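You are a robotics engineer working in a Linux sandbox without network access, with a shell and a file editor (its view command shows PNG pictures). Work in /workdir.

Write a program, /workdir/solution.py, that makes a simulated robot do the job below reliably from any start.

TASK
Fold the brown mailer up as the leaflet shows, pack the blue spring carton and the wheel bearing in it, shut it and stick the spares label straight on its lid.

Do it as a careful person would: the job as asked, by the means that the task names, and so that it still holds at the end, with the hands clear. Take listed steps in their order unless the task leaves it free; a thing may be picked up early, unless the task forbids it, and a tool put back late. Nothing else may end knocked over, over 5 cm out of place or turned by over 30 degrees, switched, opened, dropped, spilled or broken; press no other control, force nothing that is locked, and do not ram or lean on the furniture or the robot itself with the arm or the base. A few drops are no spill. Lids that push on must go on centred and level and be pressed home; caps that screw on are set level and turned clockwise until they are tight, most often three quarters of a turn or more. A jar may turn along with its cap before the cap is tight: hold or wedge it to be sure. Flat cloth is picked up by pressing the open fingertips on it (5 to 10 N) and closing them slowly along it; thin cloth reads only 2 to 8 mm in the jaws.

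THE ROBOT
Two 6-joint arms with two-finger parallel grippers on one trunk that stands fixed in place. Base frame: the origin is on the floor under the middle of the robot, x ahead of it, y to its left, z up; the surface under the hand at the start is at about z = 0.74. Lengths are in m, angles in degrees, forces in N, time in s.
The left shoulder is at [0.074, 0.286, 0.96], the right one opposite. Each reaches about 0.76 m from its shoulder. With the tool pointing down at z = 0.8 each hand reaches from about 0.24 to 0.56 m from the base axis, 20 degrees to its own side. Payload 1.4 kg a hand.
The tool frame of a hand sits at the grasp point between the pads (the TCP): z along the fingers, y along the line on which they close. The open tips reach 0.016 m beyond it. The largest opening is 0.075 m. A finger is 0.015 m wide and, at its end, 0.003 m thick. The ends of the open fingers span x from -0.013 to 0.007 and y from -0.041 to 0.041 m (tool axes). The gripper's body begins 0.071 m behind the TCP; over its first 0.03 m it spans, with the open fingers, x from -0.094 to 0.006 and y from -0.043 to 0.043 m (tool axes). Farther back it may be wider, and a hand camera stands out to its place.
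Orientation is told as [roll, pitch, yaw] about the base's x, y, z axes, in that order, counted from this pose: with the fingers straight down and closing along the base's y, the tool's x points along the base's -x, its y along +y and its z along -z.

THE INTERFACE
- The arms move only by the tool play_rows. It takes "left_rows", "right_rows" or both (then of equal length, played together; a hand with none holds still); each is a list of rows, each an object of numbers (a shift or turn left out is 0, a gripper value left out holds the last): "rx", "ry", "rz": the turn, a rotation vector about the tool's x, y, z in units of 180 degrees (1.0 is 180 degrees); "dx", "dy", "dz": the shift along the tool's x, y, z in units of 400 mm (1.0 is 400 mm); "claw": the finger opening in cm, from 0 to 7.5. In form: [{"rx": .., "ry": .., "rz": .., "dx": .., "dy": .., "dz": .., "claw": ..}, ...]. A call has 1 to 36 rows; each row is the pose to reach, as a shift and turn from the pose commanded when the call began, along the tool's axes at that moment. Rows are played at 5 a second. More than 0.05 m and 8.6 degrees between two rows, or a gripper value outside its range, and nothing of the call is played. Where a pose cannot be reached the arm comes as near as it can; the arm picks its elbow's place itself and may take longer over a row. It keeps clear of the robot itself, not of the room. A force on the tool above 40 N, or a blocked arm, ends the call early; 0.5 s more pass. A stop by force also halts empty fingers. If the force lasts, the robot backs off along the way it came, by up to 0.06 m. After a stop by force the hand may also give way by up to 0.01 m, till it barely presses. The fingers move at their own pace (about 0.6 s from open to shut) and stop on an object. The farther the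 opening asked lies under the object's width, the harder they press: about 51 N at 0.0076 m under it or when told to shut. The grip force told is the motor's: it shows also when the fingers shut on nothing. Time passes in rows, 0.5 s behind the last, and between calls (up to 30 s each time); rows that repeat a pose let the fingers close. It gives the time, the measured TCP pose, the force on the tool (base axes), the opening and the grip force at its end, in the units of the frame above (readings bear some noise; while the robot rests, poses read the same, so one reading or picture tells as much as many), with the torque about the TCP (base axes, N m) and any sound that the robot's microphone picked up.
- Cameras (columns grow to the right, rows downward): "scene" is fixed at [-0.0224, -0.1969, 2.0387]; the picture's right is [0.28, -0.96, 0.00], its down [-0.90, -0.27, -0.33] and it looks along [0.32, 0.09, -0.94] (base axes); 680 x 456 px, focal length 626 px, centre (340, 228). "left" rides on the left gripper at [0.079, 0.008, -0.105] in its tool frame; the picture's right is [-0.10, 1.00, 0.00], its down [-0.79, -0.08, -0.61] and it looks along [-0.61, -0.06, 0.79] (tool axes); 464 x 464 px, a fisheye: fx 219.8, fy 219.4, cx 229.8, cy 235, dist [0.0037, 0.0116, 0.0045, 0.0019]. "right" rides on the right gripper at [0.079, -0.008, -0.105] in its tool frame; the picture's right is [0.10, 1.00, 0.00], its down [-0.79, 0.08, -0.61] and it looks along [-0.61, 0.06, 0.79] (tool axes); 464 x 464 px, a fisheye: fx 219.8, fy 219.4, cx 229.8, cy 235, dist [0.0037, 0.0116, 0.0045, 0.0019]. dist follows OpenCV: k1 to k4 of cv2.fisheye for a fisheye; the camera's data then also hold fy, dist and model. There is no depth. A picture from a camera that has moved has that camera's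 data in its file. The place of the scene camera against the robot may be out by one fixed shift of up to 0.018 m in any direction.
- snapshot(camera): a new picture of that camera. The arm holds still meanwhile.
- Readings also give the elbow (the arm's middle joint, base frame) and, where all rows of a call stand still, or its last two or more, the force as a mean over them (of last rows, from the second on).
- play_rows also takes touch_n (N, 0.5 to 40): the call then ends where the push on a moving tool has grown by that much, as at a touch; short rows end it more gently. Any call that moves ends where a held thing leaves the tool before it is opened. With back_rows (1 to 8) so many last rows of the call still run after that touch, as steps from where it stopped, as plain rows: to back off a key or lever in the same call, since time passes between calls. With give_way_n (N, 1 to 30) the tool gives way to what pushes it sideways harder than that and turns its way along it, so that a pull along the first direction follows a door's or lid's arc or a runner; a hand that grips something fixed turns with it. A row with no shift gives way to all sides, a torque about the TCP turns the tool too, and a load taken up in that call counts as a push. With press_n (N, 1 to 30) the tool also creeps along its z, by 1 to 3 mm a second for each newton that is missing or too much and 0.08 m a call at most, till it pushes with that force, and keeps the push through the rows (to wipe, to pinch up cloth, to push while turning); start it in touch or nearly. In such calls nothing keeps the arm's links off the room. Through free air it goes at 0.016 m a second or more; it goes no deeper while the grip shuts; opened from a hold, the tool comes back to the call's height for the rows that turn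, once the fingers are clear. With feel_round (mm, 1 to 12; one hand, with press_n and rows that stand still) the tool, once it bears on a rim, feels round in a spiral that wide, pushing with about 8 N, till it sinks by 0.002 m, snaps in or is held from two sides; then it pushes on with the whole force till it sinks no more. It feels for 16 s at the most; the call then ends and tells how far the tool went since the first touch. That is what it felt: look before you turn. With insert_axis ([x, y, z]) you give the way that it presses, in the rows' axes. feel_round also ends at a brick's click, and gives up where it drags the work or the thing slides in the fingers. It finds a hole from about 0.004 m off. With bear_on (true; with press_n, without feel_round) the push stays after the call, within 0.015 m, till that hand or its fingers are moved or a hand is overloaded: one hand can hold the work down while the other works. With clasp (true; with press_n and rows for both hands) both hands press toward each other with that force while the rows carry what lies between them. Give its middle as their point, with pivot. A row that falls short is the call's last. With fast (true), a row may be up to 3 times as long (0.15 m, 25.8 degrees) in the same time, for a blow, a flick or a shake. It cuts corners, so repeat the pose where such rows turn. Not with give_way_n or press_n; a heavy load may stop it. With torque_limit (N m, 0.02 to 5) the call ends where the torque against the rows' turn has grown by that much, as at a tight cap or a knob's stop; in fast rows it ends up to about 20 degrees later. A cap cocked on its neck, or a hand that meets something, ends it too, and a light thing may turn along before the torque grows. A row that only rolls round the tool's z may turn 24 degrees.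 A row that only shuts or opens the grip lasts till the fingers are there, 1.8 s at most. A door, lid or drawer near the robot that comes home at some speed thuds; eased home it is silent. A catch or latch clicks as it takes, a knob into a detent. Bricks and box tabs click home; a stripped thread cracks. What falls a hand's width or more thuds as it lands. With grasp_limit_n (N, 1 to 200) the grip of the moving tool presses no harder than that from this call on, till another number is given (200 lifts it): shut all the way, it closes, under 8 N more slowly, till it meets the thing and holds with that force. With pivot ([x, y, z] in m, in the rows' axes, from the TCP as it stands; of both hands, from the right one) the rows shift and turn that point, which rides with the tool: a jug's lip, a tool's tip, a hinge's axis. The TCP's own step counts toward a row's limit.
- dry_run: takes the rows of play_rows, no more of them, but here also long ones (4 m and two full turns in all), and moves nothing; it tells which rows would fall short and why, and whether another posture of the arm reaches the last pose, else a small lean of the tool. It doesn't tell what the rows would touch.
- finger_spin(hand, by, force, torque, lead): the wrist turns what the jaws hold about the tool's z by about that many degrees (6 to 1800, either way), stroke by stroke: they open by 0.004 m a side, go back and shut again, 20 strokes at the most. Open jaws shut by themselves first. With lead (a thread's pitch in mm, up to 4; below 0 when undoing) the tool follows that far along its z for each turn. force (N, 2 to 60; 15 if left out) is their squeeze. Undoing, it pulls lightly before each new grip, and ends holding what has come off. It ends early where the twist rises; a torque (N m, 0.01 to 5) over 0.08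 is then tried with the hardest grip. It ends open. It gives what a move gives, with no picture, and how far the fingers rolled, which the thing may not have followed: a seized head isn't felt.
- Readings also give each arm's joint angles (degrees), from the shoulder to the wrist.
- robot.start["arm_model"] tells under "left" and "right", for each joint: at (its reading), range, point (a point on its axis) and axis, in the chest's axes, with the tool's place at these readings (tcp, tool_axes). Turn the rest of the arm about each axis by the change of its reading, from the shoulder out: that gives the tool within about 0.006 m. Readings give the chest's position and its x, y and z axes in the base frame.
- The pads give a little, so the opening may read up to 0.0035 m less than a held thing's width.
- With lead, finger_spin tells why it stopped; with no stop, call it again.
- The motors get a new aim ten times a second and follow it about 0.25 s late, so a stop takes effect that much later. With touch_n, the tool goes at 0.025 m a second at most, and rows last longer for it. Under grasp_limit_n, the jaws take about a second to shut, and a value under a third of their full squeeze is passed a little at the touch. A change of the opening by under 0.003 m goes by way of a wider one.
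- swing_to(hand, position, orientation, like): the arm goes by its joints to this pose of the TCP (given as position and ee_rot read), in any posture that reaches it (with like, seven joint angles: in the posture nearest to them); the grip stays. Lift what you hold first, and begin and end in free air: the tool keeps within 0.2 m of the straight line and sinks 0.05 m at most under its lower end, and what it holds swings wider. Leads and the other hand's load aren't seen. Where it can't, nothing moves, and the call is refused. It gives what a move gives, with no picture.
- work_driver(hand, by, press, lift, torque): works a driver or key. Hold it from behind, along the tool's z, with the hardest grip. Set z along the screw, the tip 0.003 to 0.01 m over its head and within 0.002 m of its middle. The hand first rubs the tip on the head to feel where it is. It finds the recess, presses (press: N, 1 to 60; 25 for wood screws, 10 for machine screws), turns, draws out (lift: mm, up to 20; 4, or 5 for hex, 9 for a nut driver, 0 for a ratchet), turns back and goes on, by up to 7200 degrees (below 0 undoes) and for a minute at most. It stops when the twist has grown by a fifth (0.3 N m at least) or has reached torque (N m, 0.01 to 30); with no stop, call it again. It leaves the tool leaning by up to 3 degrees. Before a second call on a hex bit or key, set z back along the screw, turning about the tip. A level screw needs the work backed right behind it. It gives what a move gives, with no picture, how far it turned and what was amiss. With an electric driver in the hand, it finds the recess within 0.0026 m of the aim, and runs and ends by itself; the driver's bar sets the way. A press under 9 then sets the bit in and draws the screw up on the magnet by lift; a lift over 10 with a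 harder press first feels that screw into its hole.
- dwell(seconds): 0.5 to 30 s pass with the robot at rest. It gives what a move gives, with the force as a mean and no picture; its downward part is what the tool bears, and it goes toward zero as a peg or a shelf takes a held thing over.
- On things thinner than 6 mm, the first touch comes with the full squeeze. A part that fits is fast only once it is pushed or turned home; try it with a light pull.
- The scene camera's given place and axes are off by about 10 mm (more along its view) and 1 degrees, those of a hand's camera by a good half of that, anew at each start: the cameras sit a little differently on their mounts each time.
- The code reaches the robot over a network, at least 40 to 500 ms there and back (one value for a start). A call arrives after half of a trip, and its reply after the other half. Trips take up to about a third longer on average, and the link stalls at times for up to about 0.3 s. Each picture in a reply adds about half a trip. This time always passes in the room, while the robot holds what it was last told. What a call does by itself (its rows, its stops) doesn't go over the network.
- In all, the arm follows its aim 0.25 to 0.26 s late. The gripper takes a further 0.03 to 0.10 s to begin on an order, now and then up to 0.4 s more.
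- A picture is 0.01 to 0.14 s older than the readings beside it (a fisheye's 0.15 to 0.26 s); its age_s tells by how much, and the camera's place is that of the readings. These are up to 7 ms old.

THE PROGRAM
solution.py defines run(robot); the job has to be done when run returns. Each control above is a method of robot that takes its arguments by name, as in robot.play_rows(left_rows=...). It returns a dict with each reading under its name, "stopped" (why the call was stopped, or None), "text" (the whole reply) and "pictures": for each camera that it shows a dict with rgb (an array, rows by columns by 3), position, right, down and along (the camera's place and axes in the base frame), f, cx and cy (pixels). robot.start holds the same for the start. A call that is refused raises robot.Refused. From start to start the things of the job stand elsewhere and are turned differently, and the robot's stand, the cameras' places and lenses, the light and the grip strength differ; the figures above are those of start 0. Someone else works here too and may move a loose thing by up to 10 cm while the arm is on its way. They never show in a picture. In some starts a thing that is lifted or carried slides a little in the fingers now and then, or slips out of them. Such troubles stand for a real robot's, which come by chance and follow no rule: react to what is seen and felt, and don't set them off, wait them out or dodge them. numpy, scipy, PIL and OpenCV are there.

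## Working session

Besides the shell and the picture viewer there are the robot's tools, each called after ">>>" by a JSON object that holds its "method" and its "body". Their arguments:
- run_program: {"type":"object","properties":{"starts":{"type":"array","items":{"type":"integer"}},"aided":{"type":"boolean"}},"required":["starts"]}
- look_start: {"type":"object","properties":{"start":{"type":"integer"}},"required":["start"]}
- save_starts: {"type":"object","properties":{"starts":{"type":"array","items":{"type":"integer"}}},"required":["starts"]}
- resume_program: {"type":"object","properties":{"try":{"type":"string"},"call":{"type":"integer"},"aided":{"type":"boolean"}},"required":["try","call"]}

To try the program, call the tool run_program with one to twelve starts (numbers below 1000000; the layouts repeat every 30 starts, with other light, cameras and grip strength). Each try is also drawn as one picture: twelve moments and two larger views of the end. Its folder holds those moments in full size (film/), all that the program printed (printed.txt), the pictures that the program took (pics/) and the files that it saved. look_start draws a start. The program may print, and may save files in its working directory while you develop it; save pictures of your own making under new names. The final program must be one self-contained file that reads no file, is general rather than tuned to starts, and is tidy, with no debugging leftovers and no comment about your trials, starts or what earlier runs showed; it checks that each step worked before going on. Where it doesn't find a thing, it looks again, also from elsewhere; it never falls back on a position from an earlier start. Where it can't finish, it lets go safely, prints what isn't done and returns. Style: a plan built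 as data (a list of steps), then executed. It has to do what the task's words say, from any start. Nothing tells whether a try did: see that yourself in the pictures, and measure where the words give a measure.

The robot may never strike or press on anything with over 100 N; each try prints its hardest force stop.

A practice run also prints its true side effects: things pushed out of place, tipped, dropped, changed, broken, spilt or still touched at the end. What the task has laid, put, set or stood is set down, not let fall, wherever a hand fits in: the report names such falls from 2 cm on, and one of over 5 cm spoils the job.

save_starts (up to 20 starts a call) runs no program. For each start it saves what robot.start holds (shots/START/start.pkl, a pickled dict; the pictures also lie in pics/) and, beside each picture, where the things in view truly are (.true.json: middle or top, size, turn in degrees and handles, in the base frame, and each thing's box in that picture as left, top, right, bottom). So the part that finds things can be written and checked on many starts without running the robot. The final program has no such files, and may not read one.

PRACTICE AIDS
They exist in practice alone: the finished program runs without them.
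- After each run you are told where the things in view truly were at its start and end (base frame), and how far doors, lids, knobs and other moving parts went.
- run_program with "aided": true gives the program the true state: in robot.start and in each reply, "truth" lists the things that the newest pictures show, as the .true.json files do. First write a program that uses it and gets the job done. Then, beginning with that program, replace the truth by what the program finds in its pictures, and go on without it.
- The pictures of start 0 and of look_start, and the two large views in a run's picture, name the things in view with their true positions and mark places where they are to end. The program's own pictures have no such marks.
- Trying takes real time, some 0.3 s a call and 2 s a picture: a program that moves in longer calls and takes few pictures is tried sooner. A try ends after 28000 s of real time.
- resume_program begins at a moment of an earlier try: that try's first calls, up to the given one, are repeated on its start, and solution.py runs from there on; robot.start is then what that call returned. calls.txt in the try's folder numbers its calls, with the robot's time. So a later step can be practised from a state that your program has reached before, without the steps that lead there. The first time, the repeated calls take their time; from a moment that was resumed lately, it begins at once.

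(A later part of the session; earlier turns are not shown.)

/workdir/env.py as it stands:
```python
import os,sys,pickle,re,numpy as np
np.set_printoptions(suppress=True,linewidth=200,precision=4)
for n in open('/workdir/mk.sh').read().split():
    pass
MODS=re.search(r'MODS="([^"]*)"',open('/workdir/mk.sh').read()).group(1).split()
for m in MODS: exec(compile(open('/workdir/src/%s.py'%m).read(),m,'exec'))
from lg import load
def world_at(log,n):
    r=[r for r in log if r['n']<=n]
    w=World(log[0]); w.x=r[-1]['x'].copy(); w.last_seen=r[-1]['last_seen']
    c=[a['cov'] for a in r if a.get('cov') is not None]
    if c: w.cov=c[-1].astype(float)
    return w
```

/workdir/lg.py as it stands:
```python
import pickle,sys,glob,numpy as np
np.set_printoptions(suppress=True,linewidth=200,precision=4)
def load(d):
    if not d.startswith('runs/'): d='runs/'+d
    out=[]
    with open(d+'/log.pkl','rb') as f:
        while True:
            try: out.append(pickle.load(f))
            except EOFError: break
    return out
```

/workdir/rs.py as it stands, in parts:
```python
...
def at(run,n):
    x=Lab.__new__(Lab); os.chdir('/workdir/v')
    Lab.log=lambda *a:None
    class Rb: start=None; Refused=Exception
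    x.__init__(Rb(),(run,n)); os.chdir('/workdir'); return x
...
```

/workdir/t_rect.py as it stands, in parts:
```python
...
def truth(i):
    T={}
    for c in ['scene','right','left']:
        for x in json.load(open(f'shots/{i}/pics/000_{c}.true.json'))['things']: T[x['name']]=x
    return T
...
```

```bash
cd /workdir; cat src/job.py src/lab.py src/x16.py src/x17.py src/y2.py; cat mk.sh off.py rs.py fake.py ov.py sub.py
```

```text
# ------------------------------------------------------------------- the steps

SIDE_PLACES = {"right": [(x, y, yaw) for y in (0.16, 0.18, 0.13, 0.2) for x in (0.42, 0.4, 0.44) for yaw in (-90, -84, -97)],
               "left": [(x, y, yaw) for y in (0.04, 0.07, 0.01, 0.1) for x in (0.42, 0.44, 0.4) for yaw in (-88, -82, -95)]}
HOLDS = {"right": Stance("left", "tuck flap", -1, 30, 35, 45), "left": Stance("right", "right outer wall", -1, -38, -20)}
TILT_SPINS = (0, 14, 26)
BACK_WAYS = [(Stance("left", "tuck flap", 1, pitch, along), slant) for along in (-30, -15, 0) for pitch in (-38, -33)
             for slant in ((0, -32, 40), (10, -36, 40))]
TILT, EAR_BEND, HAND_OVER = 48.0, 167.0, 95.0


def arc_lag(wall):
    return float(np.interp(wall, (0, 40, 95, 148), (LOWEST, 20, 4, 0)))


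class Job(Hands):
    def pick_up(self, name, sides=SIDES):
        along = (35, -35) if name == "front wall" else (0,)
        stance = self.choose(self.stances(name, (-15, -25, -5), along, sides),
                             lambda s, least: self.margin(s.side, self.site(s).pick_up_path(), None, least))
        if stance is None:
            raise Fail(f"no hand can get at the {name}")
        self.park(other(stance.side))
        for attempt in range(6):
            if self.world.fold(name) > 20:
                return stance
            if self.world.fold(name) < 7.5:
                self.prise(stance, 17 + 2 * attempt)
            else:
                self.scoop(stance)
            self.look(stance.side)
        raise Fail(f"the {name} stays flat")

    def drag(self, stance, poses):
        site, angle = self.grasp(stance)
        spots = [Site(raised(p, 3), stance).on(80) for p in (site.box, *poses)]
        self.move(stance.side, spots + [Site(poses[-1], stance).on(max(angle, 45))], 0.015, 5)
        self.world.put_box(*poses[-1][:2, 3], heading(poses[-1]), 0.008, 3)
        self.release(Site(poses[-1], stance), max(angle, 45))
        self.expect({stance.name: 38}, 6)

    def raise_front(self):
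        name = "front wall"
        stance = self.choose(self.stances(name, (-25, -15, -32), (0, 30, -30)),
                             lambda s, least: self.margin(s.side, self.site(s).bend_path(LOWEST, 148), None, least), 0.018)
        self.park(other(stance.side))
        site, angle = self.grasp(stance)
        self.bend(site, angle, 148)
        self.dwell(30)
        self.bend(site, 148, UPRIGHT, 1)
        self.release(site, UPRIGHT)
        self.expect({name: UPRIGHT, "left front ear": -8, "right front ear": -8}, 4)
        self.world.loosen_box(0.004, 1.5)

    def back_margin(self, box, stance, slant, least):
        """The room for swinging the back wall up, with the mailer at this place."""
        state = {"front wall": UPRIGHT}
        swing = [Site(box, stance).on(LOWEST, 74)] + [handle(box, stance, a, lag=arc_lag(a)) for a in steps(0, 148, 37)]
        finger = assuming([floor_finger(box, *slant, 3, 9), floor_finger(box, *slant, 75)],
                          {**state, "back wall": HAND_OVER - 5, "lid": 7, "tuck flap": 5})
        return self.worst(least, lambda: self.margin("left", assuming(swing, state), None, least), lambda: self.margin(
            "right", finger, self.balls_at("left", handle(box, stance, HAND_OVER, lag=arc_lag(HAND_OVER))), least))

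    def raise_back(self):
        """Swing the lid over by its tuck flap, while the other hand keeps the floor down at first."""
        def arc(wall, along=0.0, across=0.0):
            cos, sin = cos_sin(wall)
            return handle(box, stance, wall, (along * cos - across * sin, along * sin + across * cos), arc_lag(wall))

        def finger(height, press=0.0):
            return floor_finger(self.world.box(), *slant, height, press)

        stance, slant = self.choose(BACK_WAYS, lambda o, least: self.back_margin(self.world.box(), *o, least), 0.015)
        site, angle = self.grasp(stance)
        box = site.box
        self.bend(site, angle, LOWEST, 1)
        self.go("right", finger(75))
        self.look("right")
        self.move("right", [finger(16)], 0.015)
        self.look("right")
        self.move("right", [finger(3), finger(3, 9)], 0.005, 2.5)
        self.move("left", [arc(a, 1.5, 1.5) for a in steps(0, HAND_OVER - 8, 6)] + [arc(HAND_OVER, -7, 1.8)], 0.015, rest=2)
        self.expect({"back wall": HAND_OVER - 5, "lid": 7, "tuck flap": 5}, 4)
        self.move("right", [finger(3), finger(16), finger(75)], 0.02, rest=0)
        self.park("right")
        self.move("left", [arc(a, np.interp(a, (100, 148), (-6, -1.5)), 1.4) for a in steps(HAND_OVER + 4, 148, 6)], 0.015)
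        self.dwell(30)
        self.finish_back()

    def finish_back(self):
        box, stance = self.held_box, self.holder
        self.move("left", [handle(box, stance, a, (0, -1.5), np.interp(a, (86, 148), (20, 0))) for a in steps(148, 86, 6)], 0.02)
        self.move("left", [handle(box, stance, 86, (0, -7), lag) for lag in (20, 35, 50, 68)], 0.012, rest=4)
        self.move("left", [handle(box, stance, 85, (0, -7), 42), handle(box, stance, 85, lag=42)], 0.015)
        self.move("left", [self.shifted("left", 0, 0, 36), self.shifted("left", 0, 45)], 0.012)
        self.holder = None
        self.expect({"back wall": 81, "lid": 2, "tuck flap": 41, "left back ear": -1, "right back ear": -1}, 4)
        self.world.loosen_box(0.005, 2)

    def side_margin(self, side, box, stance, least):
        """The room for the work on one side, with the mailer at this place and held in this way."""
        ears = {f"{side} front ear": 88, f"{side} back ear": 88}
        state = {"back wall": UPRIGHT, "lid": 0, "tuck flap": 45}
        mate = self.balls_at(stance.side, holding(box, stance))
        return self.worst(
            least, lambda: self.fits([box]), lambda: self.margin(stance.side, [holding(box, stance, 6)], None, least),
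            lambda: max(self.tilt_margin(side, box, stance, spin, least) for spin in TILT_SPINS),
            lambda: self.margin(side, self.sweep_path(box, f"{side} back ear", STICKS["back ear"][0], EAR_BEND, state), mate, least),
            lambda: self.margin(side, self.sweep_path(box, f"{side} front ear", STICKS["front ear"][0], EAR_BEND, state), None, least),
            lambda: self.margin(side, assuming(Roll(box, side).outline(), {**state, **ears}), mate, least))

    def tilt_margin(self, side, box, stance, spin, least):
        box = box @ frame(turn(UP, -SIGN[side] * spin))
        spots = assuming([holding(tipped(box, side, TILT), stance)], {f"{side} outer wall": TILT})
        return min(self.fits([box]), self.margin(stance.side, spots, None, least))

    def place_for(self, side):
        box = self.choose([placed(*p) for p in SIDE_PLACES[side]],
                          lambda b, least: self.side_margin(side, b, HOLDS[side], least), 0.0105)
        if box is None:
            raise Fail(f"there is no room to fold the {side} side")
        return box

    def fold_ear(self, side, end):
        self.sweep(side, f"{side} {end} ear", STICKS[f"{end} ear"][0], EAR_BEND, 1.4)

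    def first_ears(self):
        box = self.place_for("right")
        self.grasp(Stance("left", "front wall", -1, -35, -55))
        self.shift_box(box)
        self.hold_down(9)
        self.look("scene")
        self.fold_ear("right", "front")
        self.let_go()
        self.take_handle(HOLDS["right"])
        self.fold_ear("right", "back")

    def second_ears(self):
        box = self.place_for("left")
        self.let_go()
        self.park("left")
        self.take_wall(HOLDS["left"])
        self.shift_box(box)
        self.steady()
        self.fold_ear("left", "front")
        self.fold_ear("left", "back")

    def crease_side(self, side):
        """Tip the mailer over onto a side flap, which then stays raised enough for a finger."""
        self.park(side)
        stance, box = self.holder, self.held_box
        spin = self.choose(TILT_SPINS, lambda s, least: self.tilt_margin(side, box, stance, s, least), 0.012, -1)
        turned = box @ frame(turn(UP, -SIGN[side] * spin))
        spots = [holding(box, stance), holding(turned, stance)] + [holding(tipped(turned, side, a), stance) for a in steps(0, TILT, 10)]
        for spot in spots[2:]:
            spot.force = -2.5 * UP
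        self.move(stance.side, spots, 0.02, rest=6)
        self.move(stance.side, spots[::-1], 0.02, rest=0)
        self.expect({f"{side} outer wall": settled(TILT - 5)}, 6)
        self.world.loosen_box(0.005, 2)
        self.steady()

    def roll_side(self, side):
        self.hold_down(7, 86)
        flap = self.world.fold(f"{side} outer wall")
        low = max(flap - 9, 4)
        self.go(side, Roll(self.world.box(), side).under(flap, flap, 152, 0))
        self.look(side)
        roll = Roll(self.world.box(), side)
        self.move(side, [roll.under(low, flap, 142, 0), roll.under(low, flap, 118, 0), roll.under(flap + 10, flap)], 0.012)
        self.move(side, [roll.under(a, flap) for a in steps(flap + 10, 70, 12)], 0.012)
        self.move(side, roll.opening(), 0.012, rest=2)
        self.hold_down(7, 91)
        self.insist(side, roll.over(), 0.01, rest=1)
        self.insist(side, roll.down(), 0.01, 4, rest=1)
        clicks = self.clicks
        for _ in range(3):
            self.insist(side, roll.shutting()[:-1], 0.01, grasp_limit_n=45)
            self.insist(side, roll.shutting()[-1:], 0.01, rest=9)
            self.insist(side, [roll.seating(0)], 0.003, rest=4, grasp_limit_n=6)
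            if self.gap(side) < 0.0115:
                self.insist(side, [roll.seating(17)], 0.01, rest=4)
                if self.reply[side + "_gripper_force"] < 0.7:
                    break
        self.insist(side, roll.leaving(), 0.015, rest=0, grasp_limit_n=200)
        self.expect(dict(zip(roll.names, (90, 81, 98, 90, 90))), 2)
        self.click_home(side, roll, clicks)
        return self.clicks - clicks

    def click_home(self, side, roll, clicks):
        self.move(side, [roll.topping(20), roll.topping(12)], 0.02, rest=3)
        for press in (7, 12):
            self.move(side, [roll.topping(0), roll.topping(0, press)], 0.005, rest=3)
            if self.clicks >= clicks + 2:
                break
        self.move(side, [roll.topping(0), roll.topping(30)], 0.015)


import os, pickle, re, sys
START = int(re.search(r'start(\d+)', os.getcwd()).group(1)) if re.search(r'start(\d+)', os.getcwd()) else 0
V = START // 30
L, R = SIDES
TOE = (0.005, 0, TIP)
def cs(a): return np.cos(np.radians(a)), np.sin(np.radians(a))
def brief(o):
    if hasattr(o, 'shape'): return '(%.2f %.2f %.0f)' % (*o[:2, 3], heading(o)) if o.shape == (4, 4) else o
    return '(' + ' '.join(str(brief(k)) for k in o) + ')' if isinstance(o, tuple) else o
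class Spy:
    def __init__(s, robot, lab): s.r, s.lab, s.start, s.Refused = robot, lab, robot.start, robot.Refused
    def __getattr__(s, name):
        def call(**kw):
            s.lab.save(); r = getattr(s.r, name)(**kw); s.lab.n += 1
            if name != 'dry_run': s.lab.log(name, r)
            if 'truth' in r: s.lab.truth = {t['name']: t for t in r['truth']}
            return r
        return call
class Lab(Job):
    def __init__(s, robot, resume=None):
        s.n = s.clicks = 0; s.truth = {}; s.held = set(); s.feed = True; s.strict = True
        if resume:
            run, n = resume; d = '/workdir/runs/%s/' % run; f = open(d + 'states.pkl', 'rb'); s.first = pickle.load(open(d + 'log.pkl', 'rb'))
            while True:
                d = pickle.load(f)
                if d['n'] == n: break
            s.world = World(s.first); s.world.__dict__.update({k: d[k] for k in ('x', 'cov', 'last_seen')})
            s.holder = d.get('holder') and Stance(*d['holder']); s.held_box = d.get('held_box'); s.aim, s.n, s.reply = d['aim'], d['n'], d['reply']; s.things = {k: Block(k, *v) for k, v in d['things'].items()}
            s.truth = {t['name']: t for t in s.reply.get('truth', [])}
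        else:
            super().__init__(robot); s.first = robot.start
            s.truth = {t['name']: t for t in robot.start.get('truth', [])}
            for k in SIDES: s.world.see_fingertips(Shot(robot.start['pictures'][k], k, s.world))
            s.take_truth(True)
        s.robot = Spy(robot, s); s.log('start', s.first)
    def save(s):
        w = s.world
        with open('states.pkl', 'ab') as f: pickle.dump(dict(holder=s.holder and tuple(s.holder), held_box=s.held_box, x=w.x, cov=w.cov, last_seen=w.last_seen, aim=s.aim, n=s.n, reply={k: v for k, v in s.reply.items() if k != 'pictures'}, things={k: (b.pose, b.size) for k, b in s.things.items()}), f)
    def log(s, what, r):
        d = dict(r); d.update(what=what, n=s.n)
        with open('log.pkl', 'ab') as f: pickle.dump(d, f)
    def note(s, *a):
        with open('notes.txt', 'a') as f: print(' '.join(' '.join(map(str, (s.n, *a))).split()).replace('[ ', '['), file=f)
    def ang(s, name):
        t = s.truth.get('brown mailer ' + name)
        return t['now'] if t else s.world.fold(name)
    def true_box(s):
        m = s.truth.get('brown mailer')
        if not m: return None
        A, B = [0j], [complex(*m['centre'][:2])]
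        for n, p in (('front wall', (0, -56.5)), ('back wall', (0, 56.5)), ('left outer wall', (-93.3, 0)), ('right outer wall', (93.3, 0))):
            t = s.truth.get('brown mailer ' + n)
            if t: A.append(complex(*p) / 1000); B.append(complex(*t['pivot'][:2]))
        A, B = np.array(A), np.array(B); z = ((B - B.mean()) * np.conj(A - A.mean())).sum() + 0.008 * np.exp(1j * np.radians(m['yaw'])); z /= abs(z); o = B.mean() - z * A.mean()
        return o.real, o.imag, np.degrees(np.angle(z))
    def take_truth(s, force=False):
        w = s.world; b = s.true_box()
        for n in BLANK.names[1:]:
            if 'brown mailer ' + n in s.truth: w.put_fold(n, s.ang(n), 0.3)
        if b and (force or np.hypot(*(w.x[PART['box']][:2] - b[:2])) > 0.002 or abs(wrap(w.x[PART['box']][5] - b[2])) > 1): w.put_box(*b, 0.001, 0.4)
        for k, n in (('carton', 'blue spring carton'), ('bearing', 'wheel bearing')):
            if n in s.truth and k not in s.held: t = s.truth[n]; s.things[k] = Block(k, frame(turn(UP, t['yaw']), t['centre']), t['size'])
        if 'label feeder' in s.truth: t = s.truth['label feeder']; s.things['feeder'] = Block('feeder', frame(turn(UP, t['yaw']), t['centre']), t['size'])
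        if 'spares label' in s.truth and 'feeder' not in s.things:
            t = s.truth['spares label']; Rm = turn(UP, t['yaw']); s.things['feeder'] = Block('feeder', frame(Rm, np.array(t['centre']) + Rm @ (0, 0.038, -0.0375)), (0.12, 0.118, 0.075))
    def heed(s, r, aims):
        for k in r:
            if 'reach' in k or 'stopped ' in k: s.note('!!', k[:10], r[k][:60])
        if r['stopped']: s.why = r['stopped']
        return super().heed(r, aims)
    def play(s, paths, rest=1, tag=None, **kw):
        s.why = s.why if sys._getframe(1).f_code.co_name == 'heed' else ''; ok = super().play(paths, rest, **kw)
        f = sys._getframe(1)
        while f.f_code.co_name in ('move', 'slow', 'both', 'insist'): f = f.f_back
        if f.f_code.co_name != 'travel': tag = tag or f.f_code.co_name[:7]
        if s.feed: s.take_truth()
        if tag or not ok: s.state(tag, list(paths))
        if not ok and s.strict > 1 and 'held thing' not in s.why: raise Fail('short')
        return ok
    def move(s, side, spots, *a, **kw):
        m = s.margin(side, spots, s.balls(other(side)))
        if m[0] < 0.001: s.note('TIGHT', side[0], '%.0f' % (m[0] * 1000), m[1], sys._getframe(1).f_code.co_name)
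        if m[0] < -0.004 and ('joint' in m[1] or 'stretch' in m[1]) and s.strict: raise Fail('reach')
        return super().move(side, spots, *a, **kw)
    def choose(s, options, *a, **kw):
        o = super().choose(options, *a, **kw); s.note('chose', sys._getframe(1).f_code.co_name, brief(o), '%.0f %s' % (s.chosen[0] * 1000, s.chosen[1])); return o
    def dwell(s, t): super().dwell(t); s.take_truth(); s.state('dwell')
    def state(s, tag, sides=()):
        r, o, b = s.reply, [], inverse(s.world.box())
        for side in sides:
            o.append(side[0].upper() + str((carry(b @ s.tool(side), TOE) * 1000).round(0).astype(int)) + 'g%.0f/%.0f' % (r[side + '_finger_gap'] * 1000, r[side + '_gripper_force'])
                     + 'F' + str((b[:3, :3] @ r.get(side + '_mean force', r[side + '_contact_force'])).round(0).astype(int)))
        seen = s.__dict__.setdefault('told', {})
        for n in BLANK.names[1:]:
            a = s.ang(n)
            if abs(a - seen.get(n, 0)) > 1.4: o.append('%s=%.0f' % (''.join(w[0] for w in n.split()), a)); seen[n] = a
        t = s.true_box()
        if t and (np.abs(np.subtract(t, seen.get('box', (0, 0, 0))) * (1000, 1000, 1.5)) > 2).any(): o.append('box %.0f %.0f %.0f' % (t[0] * 1000, t[1] * 1000, t[2])); seen['box'] = t
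        if s.truth.get('brown mailer', {}).get('tilt', 0) > 1: o.append('tilt%d' % s.truth['brown mailer']['tilt'])
        for k in r:
            if 'sound' in k or 'heard' in k: o.append(str(r[k])[:60])
        s.note(tag, *o)
    def shoot(s, side):
        sh = super().shoot(side)
        if s.feed: s.take_truth()
        s.before = s.world.x.copy(); return sh
    def look(s, side):
        sh = super().look(side); w = s.world; o = []
        if side in SIDES:
            d = [(inverse(w.box(v)) @ w.true_tool(side, sh.joints, v, True))[:3, 3] for v in (s.before, w.x)]; o.append(((d[1] - d[0]) * 1000).round(0).astype(int))
        if not s.feed:
            t = s.true_box(); v = w.x[PART['box']]
            if t: o.append('dbox %.0f %.0f %.1f' % ((v[0] - t[0]) * 1000, (v[1] - t[1]) * 1000, wrap(v[5] - t[2])))
            o += ['%s%+.0f' % (''.join(k[0] for k in n.split()), w.fold(n) - s.ang(n)) for n in BLANK.names[1:] if abs(w.fold(n) - s.ang(n)) > 3.5]
        s.note('look', side[0], *s.fitted, *o)
        if s.strict > 1 and s.fitted[0] < 15 and s.fitted[1] > 60: s.strict = 1; raise Fail('lost')
        return sh
    def slow(s, side, spots, step=0.005, swing=2.5, **kw): return s.move(side, spots, step, swing, **kw)
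    def both(s, a, b, step=0.03, swing=7, **kw): return s.play({L: s.path(L, a, step, swing), R: s.path(R, b, step, swing)}, **kw)
    def up(s, side, dz, claw=None, back=0):
        T = s.tool(side); return Spot(frame(None, (dz * UP - back * T[:3, 2]) / 1000) @ T, claw=None if claw is None else claw / 1000)
def force_of(x, side, point=TOE):
    ch = x.world.chains[side]; q = x.joints(side); T, J = ch.jacobian(q); tau = np.radians(x.aim[side] - q) * STIFFNESS
    A = J[:3].T + np.cross(J[3:].T, T[:3, :3] @ point); W = 1 / np.array([.4, .6, .5, .08, .06, .06])
    return (x.world.box()[:3, :3].T @ np.linalg.lstsq(A * W[:, None], tau * W, rcond=None)[0]).round(1)
def run(robot):
    x = Lab(robot, RESUME(START) if 'RESUME' in globals() else None)
    try: job(x)
    except Fail as e: x.note('FAIL', e)
    x.look('scene'); x.save()
FAKE=False
def away(x,name,xy):
    t=x.things[name]; opts=[(y,p,y2) for p in (-15,-28) for y in ((0,180) if name=='carton' else range(0,360,45)) for y2 in (20,60)]
    def goal(o): return frame(turn(UP,o[2]-o[0]),(*xy,t.pose[2,3]))
    del x.things[name]
    o=x.choose(opts,lambda o,l:x.margin(L,[Spot(P@grip_on(name,*o[:2]),claw=.074) for P in (t.pose,goal(o))],None,l)); x.things[name]=t
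    x.held.add(name); g=grip_on(name,*o[:2]); x.note(x.take(name,g)); x.put(name,g,goal(o)); x.held.clear()
def front(x):
    x.park(R)
    away(x,'bearing',(.30,.60)); away(x,'carton',(.31,.50))
    st=x.pick_up('tuck flap')
    b=x.world.box(); A=placed(.40,.14,-20); P=[blend(b,A,s) for s in (.25,.5,.75,1)]
    x.drag(x.choose(x.stances('tuck flap',(-25,-15,-35,-42),(0,),[L]),lambda s,l:x.margin(L,[Site(p,s).on(*a) for p in (b,*P) for a in ((38,76),(80,30))],None,l)),P)
    x.pick_up('front wall'); x.raise_front()
def sides(x):
    x.strict=2; (x.finish_back if 'RESUME' in globals() else x.raise_back)(); x.first_ears(); x.crease_side(R); x.note('LATCH',x.roll_side(R)); x.park(R); x.look('scene'); x.state('side1')
    x.second_ears(); x.crease_side(L); x.note('LATCH',x.roll_side(L)); x.park(L); x.let_go(); x.park(R); x.look('scene'); x.state('side2')
def job(x):
    x.things['leaflet']=Block('leaflet',frame(None,(.76,.1,.84)),(.1,.32,.2))
    if 'RESUME' not in globals(): front(x)
    sides(x)
def lt(x,tag):
    t=x.truth.get('spares label')
    if t: x.note(tag,{k:v for k,v in t.items() if k not in('name','box','size')})
def label_test(x,lean,pitch):
    x.strict=0; x.park(L)
    t=[t for t in x.first['truth'] if t['name']=='spares label'][0]; P=frame(turn(UP,t['yaw']),t['centre'])
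    x.go(R,Spot(frame(attitude(20,-20),(.38,-.12,.86)))); x.look(R); x.go(R,Spot(frame(attitude(-20,-25,30),(.42,-.13,.88)))); x.look(R)
    c,s=cs(lean)
    def way(f): T=Tab(P,Stance(R,'label',f,pitch,0)); return [T.spot(u,z,lean,claw=30) for u,z in ((25,25*c),(0,0))]
    f=x.choose((-1,1),lambda f,l:x.margin(R,way(f),None,l),least=-1); T=Tab(P,Stance(R,'label',f,pitch,0))
    x.go(R,way(f)[0]); x.look(R)
    x.travel(L,Spot(frame(attitude(-85,-50),(.42,[-.04,.02,.08][V-3],.84)),claw=.074))
    def pics(tag): x.shoot(R); x.shoot(L); lt(x,tag)
    x.move(R,[T.spot(5,3,lean),T.spot(-11,0,lean)],.006,rest=2,tag='in'); pics('in')
    x.move(R,[T.spot(-11,0,lean,claw=0)],rest=5,grasp_limit_n=200,tag='shut'); pics('shut')
    x.move(R,[T.spot(0,12,lean),T.spot(15,30,lean)],.006,rest=2,tag='pull'); pics('pull')
    x.move(R,[T.spot(30,70,lean)],.01,rest=2,tag='pull2'); pics('pull2')
    G=frame(turn(UP,-65+1.3*pitch),(.44,.0,.7435)); T2=Tab(G,T.stance)
    x.go(L,Spot(frame(attitude(-75,-45),(.44,.10,.79)),claw=.074))
    x.go(R,T2.spot(-11,90,lean)); pics('over'); x.shoot('scene')
    for z in (50,25,8):
        x.move(R,[T2.spot(-11,z,min(lean,52))],.006,rest=2,tag='z%d'%z); pics('z%d'%z)
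    def stick(v,z,f=0):
        A=attitude(-75,-38); return Spot(frame(A,carry(G,(0,v/1000,z/1000))-A@TOE),TOE,(0,0,-f),0)
    x.go(L,stick(20,50)); x.move(L,[stick(20,10)],.012); x.move(L,[stick(20,0),stick(20,0,6)],.004,rest=3,tag='press'); pics('press')
    x.move(R,[T2.spot(-11,12,52,claw=16)],rest=4,tag='open'); pics('open')
    x.move(R,[T2.spot(5,12,52),T2.spot(30,20,52)],.005,rest=2,tag='away'); pics('away')
    x.move(R,[T2.spot(50,70,52),T2.spot(50,130,40)],.02); x.travel(R,Spot(parking(R)))
    x.move(L,[stick(20,12),stick(-5,12),stick(-5,0),stick(-5,0,5),stick(-40,0,5),stick(-40,0),stick(-40,30)],.005,tag='wipe'); pics('wiped'); x.park(L)
side_job=job
def job(x):
    if V<3: x.feed=V<2; return side_job(x)
    label_test(x,*[(60,0),(35,15),(48,35)][V-3])
def job(x):
    x.strict=2; x.expect(dict(zip(side_panels(L), (90, 81, 98, 90, 90))), 2); x.click_home(L,Roll(x.world.box(),L),0); x.park(L); x.let_go(); x.park(R); x.look('scene'); x.state('side2')
RESUME=lambda s:('033_start5',221)
MODS="core tips mailer world sight clear rig spots moves job lab"
cd /workdir; for m in $MODS "$@"; do cat src/$m.py; done > solution.py; python -m py_compile solution.py
from env import *
import time
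st=pickle.load(open('/workdir/shots/5/start.pkl','rb'))
class Off(Job):
    def __init__(s):
        s.world=World(st); s.reply=dict(st); s.things={}; s.aim={k:s.joints(k) for k in SIDES}
        s.far={k:s.balls(k,s.world.chains[k].solve(parking(k))) for k in SIDES}
    def set(s,**f):
        for n in BLANK.names[1:]:
            k=''.join(w[0] for w in n.split())
            if k in f: s.world.put_fold(n,f[k],1)
    def at(s,side,spot,gap=0): return s.balls(side,s.world.readings_for(side,spot.pose),gap if spot.claw is None else spot.claw)
x=Off()
def show(m): return '%3.0f %s'%(m[0]*1000,''.join(w[0] for w in m[1].split()).ljust(3))
import json,glob
def truths(s):
    T={}
    for a in glob.glob('/workdir/shots/%d/**/*.true.json'%s,recursive=True):
        j=json.load(open(a)); j=j if isinstance(j,list) else j.get('things',j)
        for t in j: T[t['name']]=t
    return T
"""Restore the rig at a call of a run: x=at(run,n)"""
from env import *
exec(compile(open('/workdir/src/lab.py').read().split('def run(')[0],'lab','exec'))
def at(run,n):
    x=Lab.__new__(Lab); os.chdir('/workdir/v')
    Lab.log=lambda *a:None
    class Rb: start=None; Refused=Exception
    x.__init__(Rb(),(run,n)); os.chdir('/workdir'); return x
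def near(x,side,k=4):
    c,r=x.balls(side); d=BLANK.distances(x.world.panels(),c)-r; b=inverse(x.world.box())
    for i in np.argsort(d.min(1))[:k]:
        j=d[i].argmin(); loc=HAND_CENTRES[j]*1000 if j<len(HAND_CENTRES) else 'arm%d'%j
        print('  ',BLANK.names[i],'%.0f'%(d[i,j]*1000),'ball',loc,'at',(carry(b,c[j])*1000).round())
"""Offline dry run of solution.py: ideal arm, static truth, no pictures.  python fake.py START [run ck]"""
import sys,os,pickle,glob,json,numpy as np
st=int(sys.argv[1]); d='/workdir/v/fake_start%d'%st; os.makedirs(d,exist_ok=True)
for f in glob.glob(d+'/*'): os.remove(f)
os.chdir(d); G={}; exec(compile(open('/workdir/solution.py').read(),'solution','exec'),G); globals().update(G)
start=pickle.load(open('/workdir/shots/%d/start.pkl'%(st%30),'rb')); T={}
for a in glob.glob('/workdir/shots/%d/**/*.true.json'%(st%30),recursive=True):
    j=json.load(open(a)); j=j if isinstance(j,list) else j.get('things',j)
    for t in j: T[t['name']]=t
start['truth']=list(T.values())
class Robot:
    Refused=Exception
    def __init__(s): s.start=start; s.r=None; s.t=0
    def play_rows(s,**kw):
        x=LAB[0]; r=dict(x.reply); r.pop('truth',None); r['stopped']=None
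        for side in SIDES:
            rows=kw.get(side+'_rows')
            if not rows: continue
            a=rows[-1]; P=x.world.chains[side].forward(x.aim[side])@nudge(np.array([a['dx']*.4,a['dy']*.4,a['dz']*.4,a['rx']*np.pi,a['ry']*np.pi,a['rz']*np.pi]))
            P=x.world.chains[side].forward(LAST.get(side,x.world.chains[side].solve(P)))
            r[side+'_position']=P[:3,3]; r[side+'_ee_rot']=Rotation.from_matrix(P[:3,:3]@DOWN).as_euler('xyz',degrees=True)
            c=[b['claw'] for b in rows if 'claw' in b]
            if c: r[side+'_finger_gap']=c[-1]/100 if c[-1]>0 or 'grasp_limit_n' not in kw or kw['grasp_limit_n']>20 else 0.065
            if c and c[-1]==0 and 'grasp_limit_n' not in kw and .06<x.gap(side)<.07: r[side+'_finger_gap']=x.gap(side)
        s.t+=.2*len(kw.get('left_rows') or kw['right_rows'])+.8
        return r
    def dwell(s,seconds): return LAB[0].reply
    def dry_run(s,**kw): return {'text':''}
LAB=[]; LAST={}
o=Lab.__init__
def init(s,*a): o(s,*a); LAB.append(s); s.truth={}
Lab.__init__=init; Lab.shoot=lambda s,k:None; Lab.look=lambda s,k:None; Lab.log=lambda *a:None; Lab.state=lambda s,tag,*a:s.note(tag,*[k[0] for k in (a[0] if a else ())]) if '-v' in sys.argv else None
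c=Rig.command
def command(s,side,spot,q=None):
    if q is None: LAST[side]=s.world.readings_for(side,spot.pose)
    return c(s,side,spot,q)
def post(cls,name,f):
    o=getattr(cls,name)
    def g(s,*a,**k): r=o(s,*a,**k); f(s,*a); return r
    setattr(cls,name,g)
post(Hands,'prise',lambda s,st,r:s.world.put_fold(st.name,9,1))
post(Hands,'scoop',lambda s,st:s.world.put_fold(st.name,30,1))
mv=Rig.move
def move(s,side,spots,*a,**k):
    r=mv(s,side,spots,*a,**k)
    for n,v in spots[-1].folds.items(): s.world.put_fold(n,v,1)
    return r
Rig.move=move; Hands.holds_card=lambda s,k:True; Hands.holds_wall=lambda s,k:True
Lab.set_fake=lambda s:None
Rig.command=command; G['FAKE']=True
rb=Robot(); G['run'](rb); print(open('notes.txt').read() if os.path.exists('notes.txt') else '', 'sim s ~',round(rb.t),'calls',LAB[0].n)
"""Overlay: python ov.py run n [n...] -> v/a.png ; n = note number of the look"""
from rs import *
import sys
def pics(run):
    out={}; f=open('/workdir/runs/%s/log.pkl'%run,'rb')
    while True:
        try: d=pickle.load(f)
        except EOFError: break
        if d['what']=='snapshot': out[d['n']]=d
    return out
def overlay(w,sh,x=None,k=1.5,fit=None,e=None):
    im=cv2.resize(sh.rgb[...,::-1].copy(),None,fx=k,fy=k,interpolation=cv2.INTER_CUBIC); x=w.x if x is None else x
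    P=w.panels(x); cam=w.camera(sh,x); pts=BLANK.rim(P); loc=carry(inverse(cam),pts); px=sh.pixels(loc)
    for p,z in zip(px,loc[:,2]):
        if z>0 or sh.dist is not None: cv2.circle(im,tuple(((p+.5)*k).astype(int)),0,(255,0,0),-1)
    if e is not None:
        for p,f in zip(e.pixels,fit): cv2.circle(im,tuple(((p+.5)*k).astype(int)),1,(0,255,0) if f else (0,0,255),-1)
    return im
if __name__=='__main__':
    run=sys.argv[1]; D=pics(run); ims=[]
    for n in map(int,sys.argv[2:]):
        x=at(run,n-1); cam=list(D[n]['pictures'])[0]; sh=Shot(D[n]['pictures'][cam],cam,x.world); x.world.arrive(sh)
        v,cov,e,fit=follow_edges(x.world,sh); print(n,cam,fit.sum(),len(fit)); ims.append(overlay(x.world,sh,v,696/sh.rgb.shape[0],fit,e))
    cv2.imwrite('/workdir/v/a.png',np.hstack(ims))
def sub(f,a,b):
    f='/workdir/src/'+f+'.py'; s=open(f).read(); assert s.count(a)==1,(f,a[:60],s.count(a)); open(f,'w').write(s.replace(a,b))
```

```bash
cd /workdir; ls runs/034_start5 runs/034_start5/pics runs/034_start5/film | head -50; cat runs/034_start5/notes.txt; python - <<'E'
from rs import *
x=at('034_start5',229)
for n,t in x.truth.items(): print({k:v for k,v in t.items() if k!='box'})
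E
```

```text
runs/034_start5:
calls.txt
film
film.png
log.pkl
notes.txt
pics
printed.txt
solution.py
states.pkl

runs/034_start5/film:
00_547s.png
01_547s.png
02_576s.png
03_576s.png
04_608s.png
05_608s.png
06_616s.png
07_616s.png
08_617s.png
09_617s.png
10_617s.png
11_617s.png

runs/034_start5/pics:
280_scene.json
280_scene.png
281_scene.json
281_scene.png
222 click_h L[-71 -2 72]g0/35F[0 0 1] fw=86 bw=87 tf=31 lfe=90 lbe=90 low=90 lwt=79 liw=100 rfe=90 rbe=90 row=90 rwt=81 riw=99 box 432 33 -89
223 click_h L[-73 -4 56]g0/36F[1 1 6] click, click
224 click_h L[-72 -4 86]g0/36F[-1 0 -1]
226 hold_do R[92 -29 30]g9/30F[0 1 0] box 431 36 -89
227 let_go R[90 -70 71]g36/0F[-1 2 -2]
229 look s 175 198
229 side2
230 look s 175 199
{'name': 'brown mailer', 'centre': [0.429, 0.035, 0.741], 'size': [0.186, 0.113, 0.003], 'yaw': -89.0, 'tilt': 0, 'foot_top_z': [0.74, 0.743]}
{'name': 'blue spring carton', 'centre': [0.313, 0.497, 0.749], 'size': [0.085, 0.045, 0.019], 'yaw': -120.0, 'tilt': 0, 'foot_top_z': [0.74, 0.759]}
{'name': 'brown mailer inside', 'top': [0.433, 0.035, 0.743], 'size': [0.142, 0.086], 'yaw': -89.0}
{'name': 'wheel bearing', 'centre': [0.303, 0.593, 0.748], 'size': [0.047, 0.046, 0.017], 'yaw': 60.0, 'tilt': 0, 'foot_top_z': [0.74, 0.757]}
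{'name': 'spares label', 'centre': [0.414, -0.232, 0.815], 'size': [0.06, 0.09, 0.0], 'yaw': -107.0, 'tilt': 0, 'foot_top_z': [0.814, 0.816]}
{'name': 'label feeder', 'centre': [0.45, -0.243, 0.777], 'size': [0.12, 0.118, 0.075], 'yaw': -107.0, 'tilt': 0, 'foot_top_z': [0.74, 0.815]}
{'name': 'brown mailer left lid wing', 'centre': [0.49, 0.14, 0.856], 'handles': [[0.491, 0.16, 0.868]], 'moves': 'turns', 'axis': [0.05, 0.0, 1.0], 'pivot': [0.491, 0.118, 0.854], 'now': 0.2, 'shut_open': [90.0, 0.0]}
{'name': 'brown mailer left wall top', 'centre': [0.428, 0.126, 0.801], 'moves': 'turns', 'axis': [1.0, 0.01, 0.0], 'pivot': [0.428, 0.129, 0.8], 'now': 80.6, 'shut_open': [90.0, 0.0]}
{'name': 'brown mailer left front ear', 'centre': [0.394, 0.125, 0.771], 'handles': [[0.414, 0.125, 0.769]], 'moves': 'turns', 'axis': [0.07, 0.0, -1.0], 'pivot': [0.369, 0.124, 0.772], 'now': 89.5, 'shut_open': [90.0, 0.0]}
{'name': 'brown mailer left outer wall', 'centre': [0.428, 0.129, 0.771], 'moves': 'turns', 'axis': [1.0, 0.01, 0.0], 'pivot': [0.428, 0.129, 0.741], 'now': 89.6, 'shut_open': [90.0, 0.0]}
{'name': 'brown mailer left inner wall', 'centre': [0.428, 0.122, 0.773], 'handles': [[0.428, 0.121, 0.751]], 'moves': 'turns', 'axis': [1.0, 0.01, 0.0], 'pivot': [0.428, 0.122, 0.802], 'now': 98.6, 'shut_open': [90.0, 0.0]}
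{'name': 'brown mailer left back ear', 'centre': [0.461, 0.126, 0.771], 'handles': [[0.441, 0.126, 0.768]], 'moves': 'turns', 'axis': [0.06, 0.0, 1.0], 'pivot': [0.486, 0.126, 0.772], 'now': 89.5, 'shut_open': [90.0, 0.0]}
```

View /workdir/runs/034_start5/film.png

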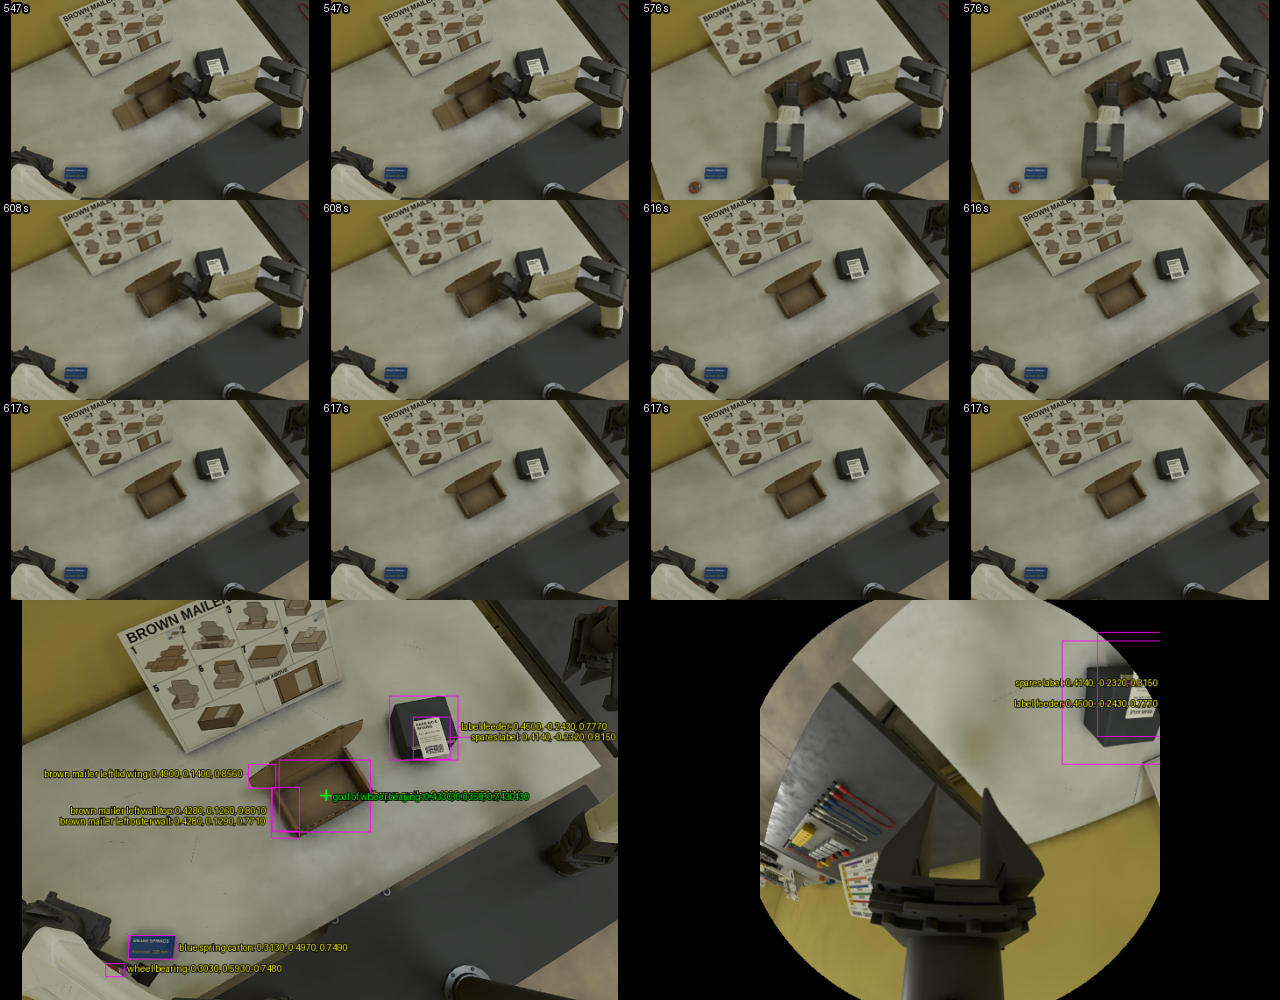

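```bash
cd /workdir; cat env.py; cat t_rect.py | head -30; python - <<'E'
import cv2,numpy as np
ims=[]
for s in (5,0,7,16,3,11):
    im=cv2.imread('/workdir/shots/%d/pics/000_scene.png'%s) if False else None
import glob
print(glob.glob('/workdir/shots/5/**',recursive=True))
E
```

```text
import os,sys,pickle,re,numpy as np
np.set_printoptions(suppress=True,linewidth=200,precision=4)
for n in open('/workdir/mk.sh').read().split():
    pass
MODS=re.search(r'MODS="([^"]*)"',open('/workdir/mk.sh').read()).group(1).split()
for m in MODS: exec(compile(open('/workdir/src/%s.py'%m).read(),m,'exec'))
from lg import load
def world_at(log,n):
    r=[r for r in log if r['n']<=n]
    w=World(log[0]); w.x=r[-1]['x'].copy(); w.last_seen=r[-1]['last_seen']
    c=[a['cov'] for a in r if a.get('cov') is not None]
    if c: w.cov=c[-1].astype(float)
    return w
import cv2, numpy as np, pickle, json
def truth(i):
    T={}
    for c in ['scene','right','left']:
        for x in json.load(open(f'shots/{i}/pics/000_{c}.true.json'))['things']: T[x['name']]=x
    return T
def proj(p,P):
    P=P-np.array(p['position']); x,y,z=P@np.array(p['right']),P@np.array(p['down']),P@np.array(p['along'])
    if 'dist' in p:
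        r=np.hypot(x,y); t=np.arctan2(r,z); k=p['dist']; td=t*(1+k[0]*t**2+k[1]*t**4+k[2]*t**6+k[3]*t**8)
        return x/r*td*p['f']+p['cx'],y/r*td*p['fy']+p['cy']
    return x/z*p['f']+p['cx'],y/z*p['f']+p['cy']
def rect(p,im,c,yaw,res=0.0005):
    xs=np.arange(-0.25,0.25,res); ys=np.arange(0.31,-0.15,-res); X,Y=np.meshgrid(xs,ys); a=np.radians(yaw)
    P=np.stack([c[0]+np.cos(a)*X-np.sin(a)*Y,c[1]+np.sin(a)*X+np.cos(a)*Y,np.full_like(X,0.743)],-1)
    u,v=proj(p,P); return cv2.remap(im,u.astype('f4'),v.astype('f4'),cv2.INTER_CUBIC)
if __name__=='__main__':
    R=[]
    for i in range(30):
        s=pickle.load(open(f'shots/{i}/start.pkl','rb')); m=truth(i)['brown mailer']; p=s['pictures']['scene']
        r=rect(p,p['rgb'][...,::-1].copy(),m['centre'],m['yaw']).astype('f4'); R.append(r)
    def br(r):
        s=r.sum(-1)+30; v=(r[...,2]-r[...,1])/s; return cv2.GaussianBlur(np.clip((v-0.02)/0.04,0,1),(0,0),2)
    ref=br(R[15]); out=[]
    for it in range(2):
        out=[]
        for i,r in enumerate(R):
            W=np.eye(2,3,dtype='f4'); b=br(r)
            try:
                for sg in (12,3):
['/workdir/shots/5/', '/workdir/shots/5/start.pkl', '/workdir/shots/5/pics', '/workdir/shots/5/pics/000_scene.png', '/workdir/shots/5/pics/000_left.json', '/workdir/shots/5/pics/000_left.png', '/workdir/shots/5/pics/000_scene.json', '/workdir/shots/5/pics/000_scene.true.json', '/workdir/shots/5/pics/000_right.true.json', '/workdir/shots/5/pics/000_right.png', '/workdir/shots/5/pics/000_left.true.json', '/workdir/shots/5/pics/000_right.json']
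```

```bash
cd /workdir; python - <<'E'
import cv2,numpy as np
ims=[]
for s in range(30):
    im=cv2.imread('/workdir/shots/%d/pics/000_scene.png'%s)
    ims.append(cv2.putText(cv2.resize(im,(340,228),interpolation=cv2.INTER_AREA),str(s),(4,16),0,.6,(0,0,255),2))
cv2.imwrite('v/a.png',np.vstack([np.hstack(ims[i:i+5]) for i in range(0,30,5)]))
E
```

```text
(no output)
```

View /workdir/v/a.png

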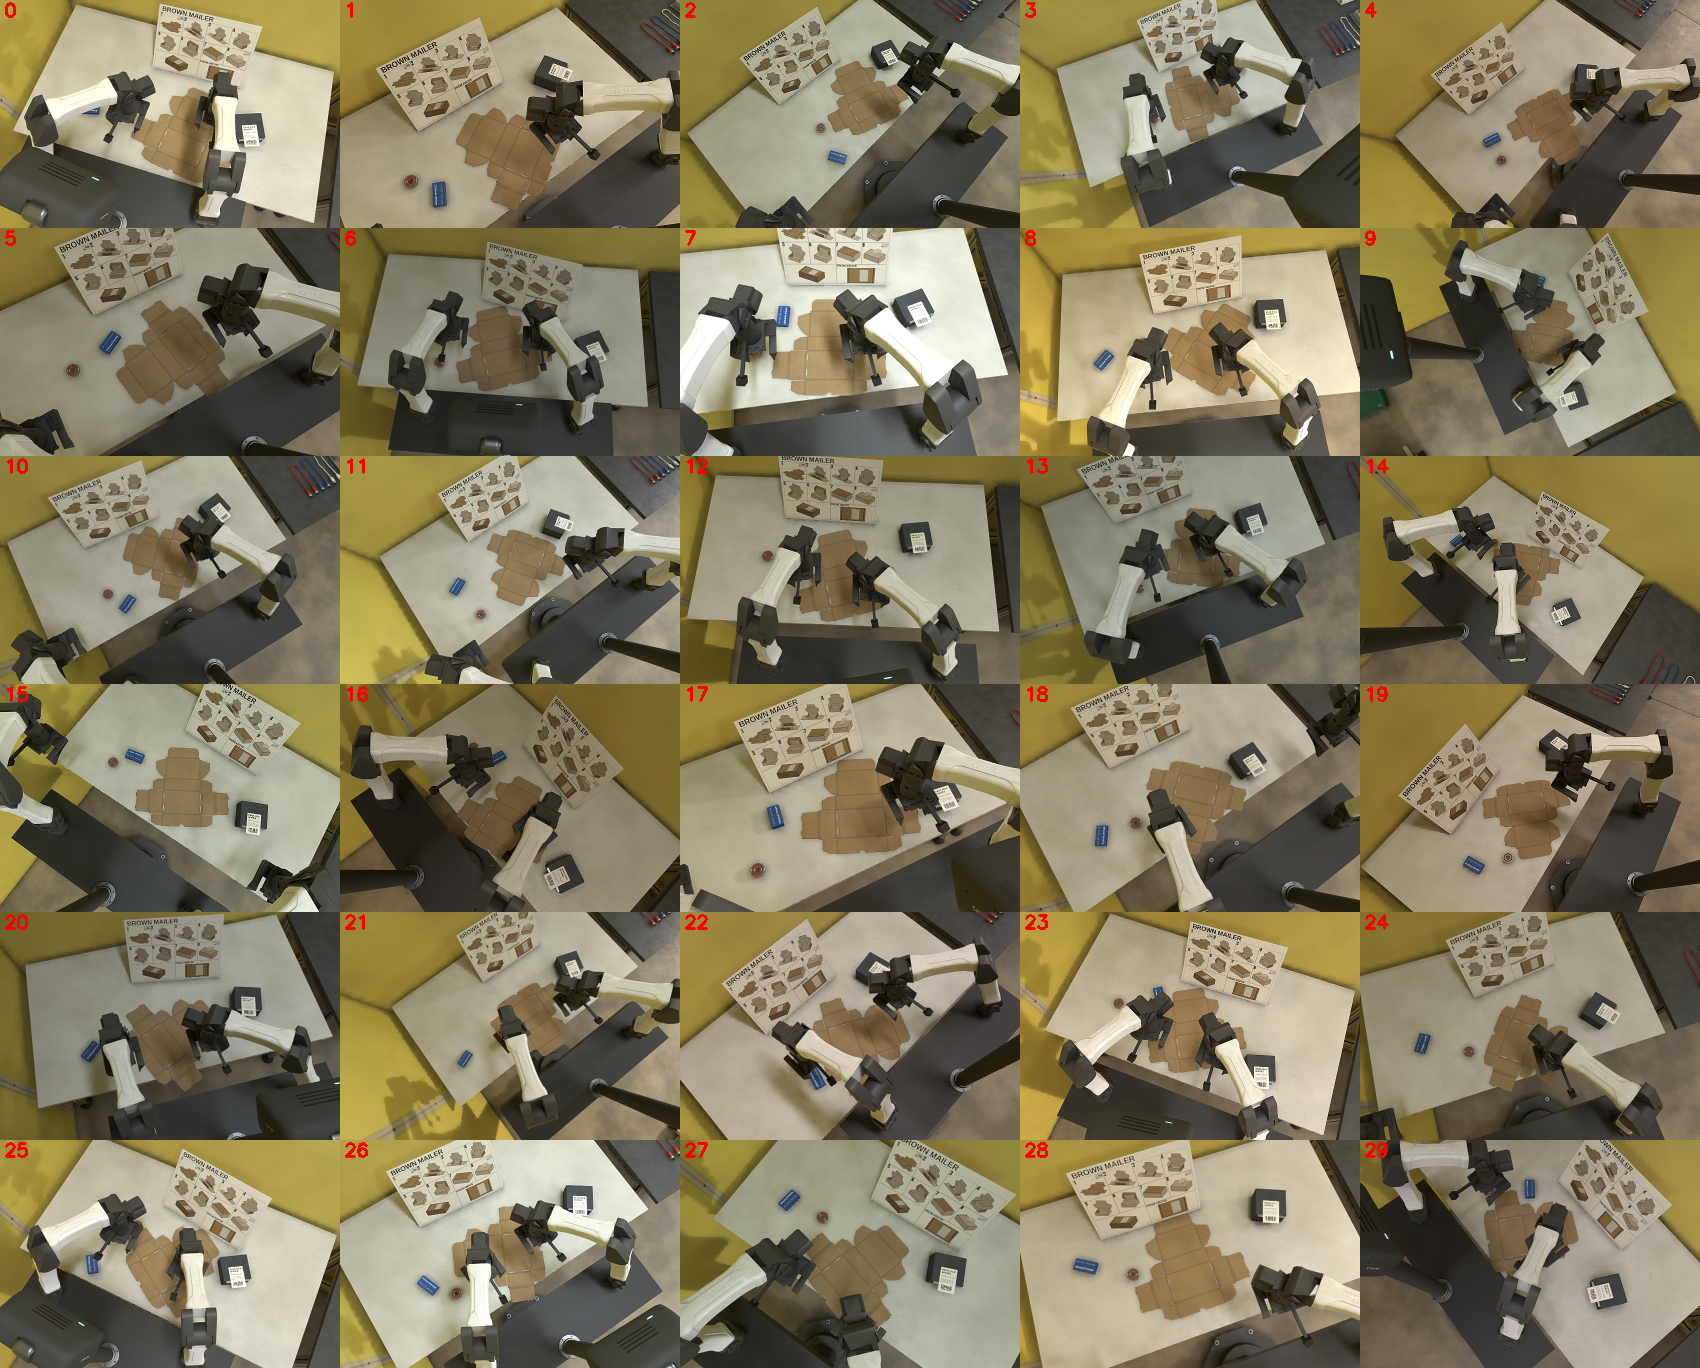

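```bash
cd /workdir; python - <<'E'
import cv2,numpy as np
ims=[]
for s,(x,y) in {7:(190,0),28:(20,0),17:(100,30),5:(110,0),8:(230,20),24:(170,10)}.items():
    im=cv2.imread('/workdir/shots/%d/pics/000_scene.png'%s)[y:y+190,x:x+280].astype('f4')
    im=np.clip(im*235/np.percentile(im,97),0,255).astype('u1')
    ims.append(cv2.resize(im,None,fx=2,fy=2,interpolation=cv2.INTER_CUBIC))
cv2.imwrite('v/a.png',np.vstack([np.hstack(ims[i:i+3]) for i in range(0,6,3)]))
E
```

```text
(no output)
```

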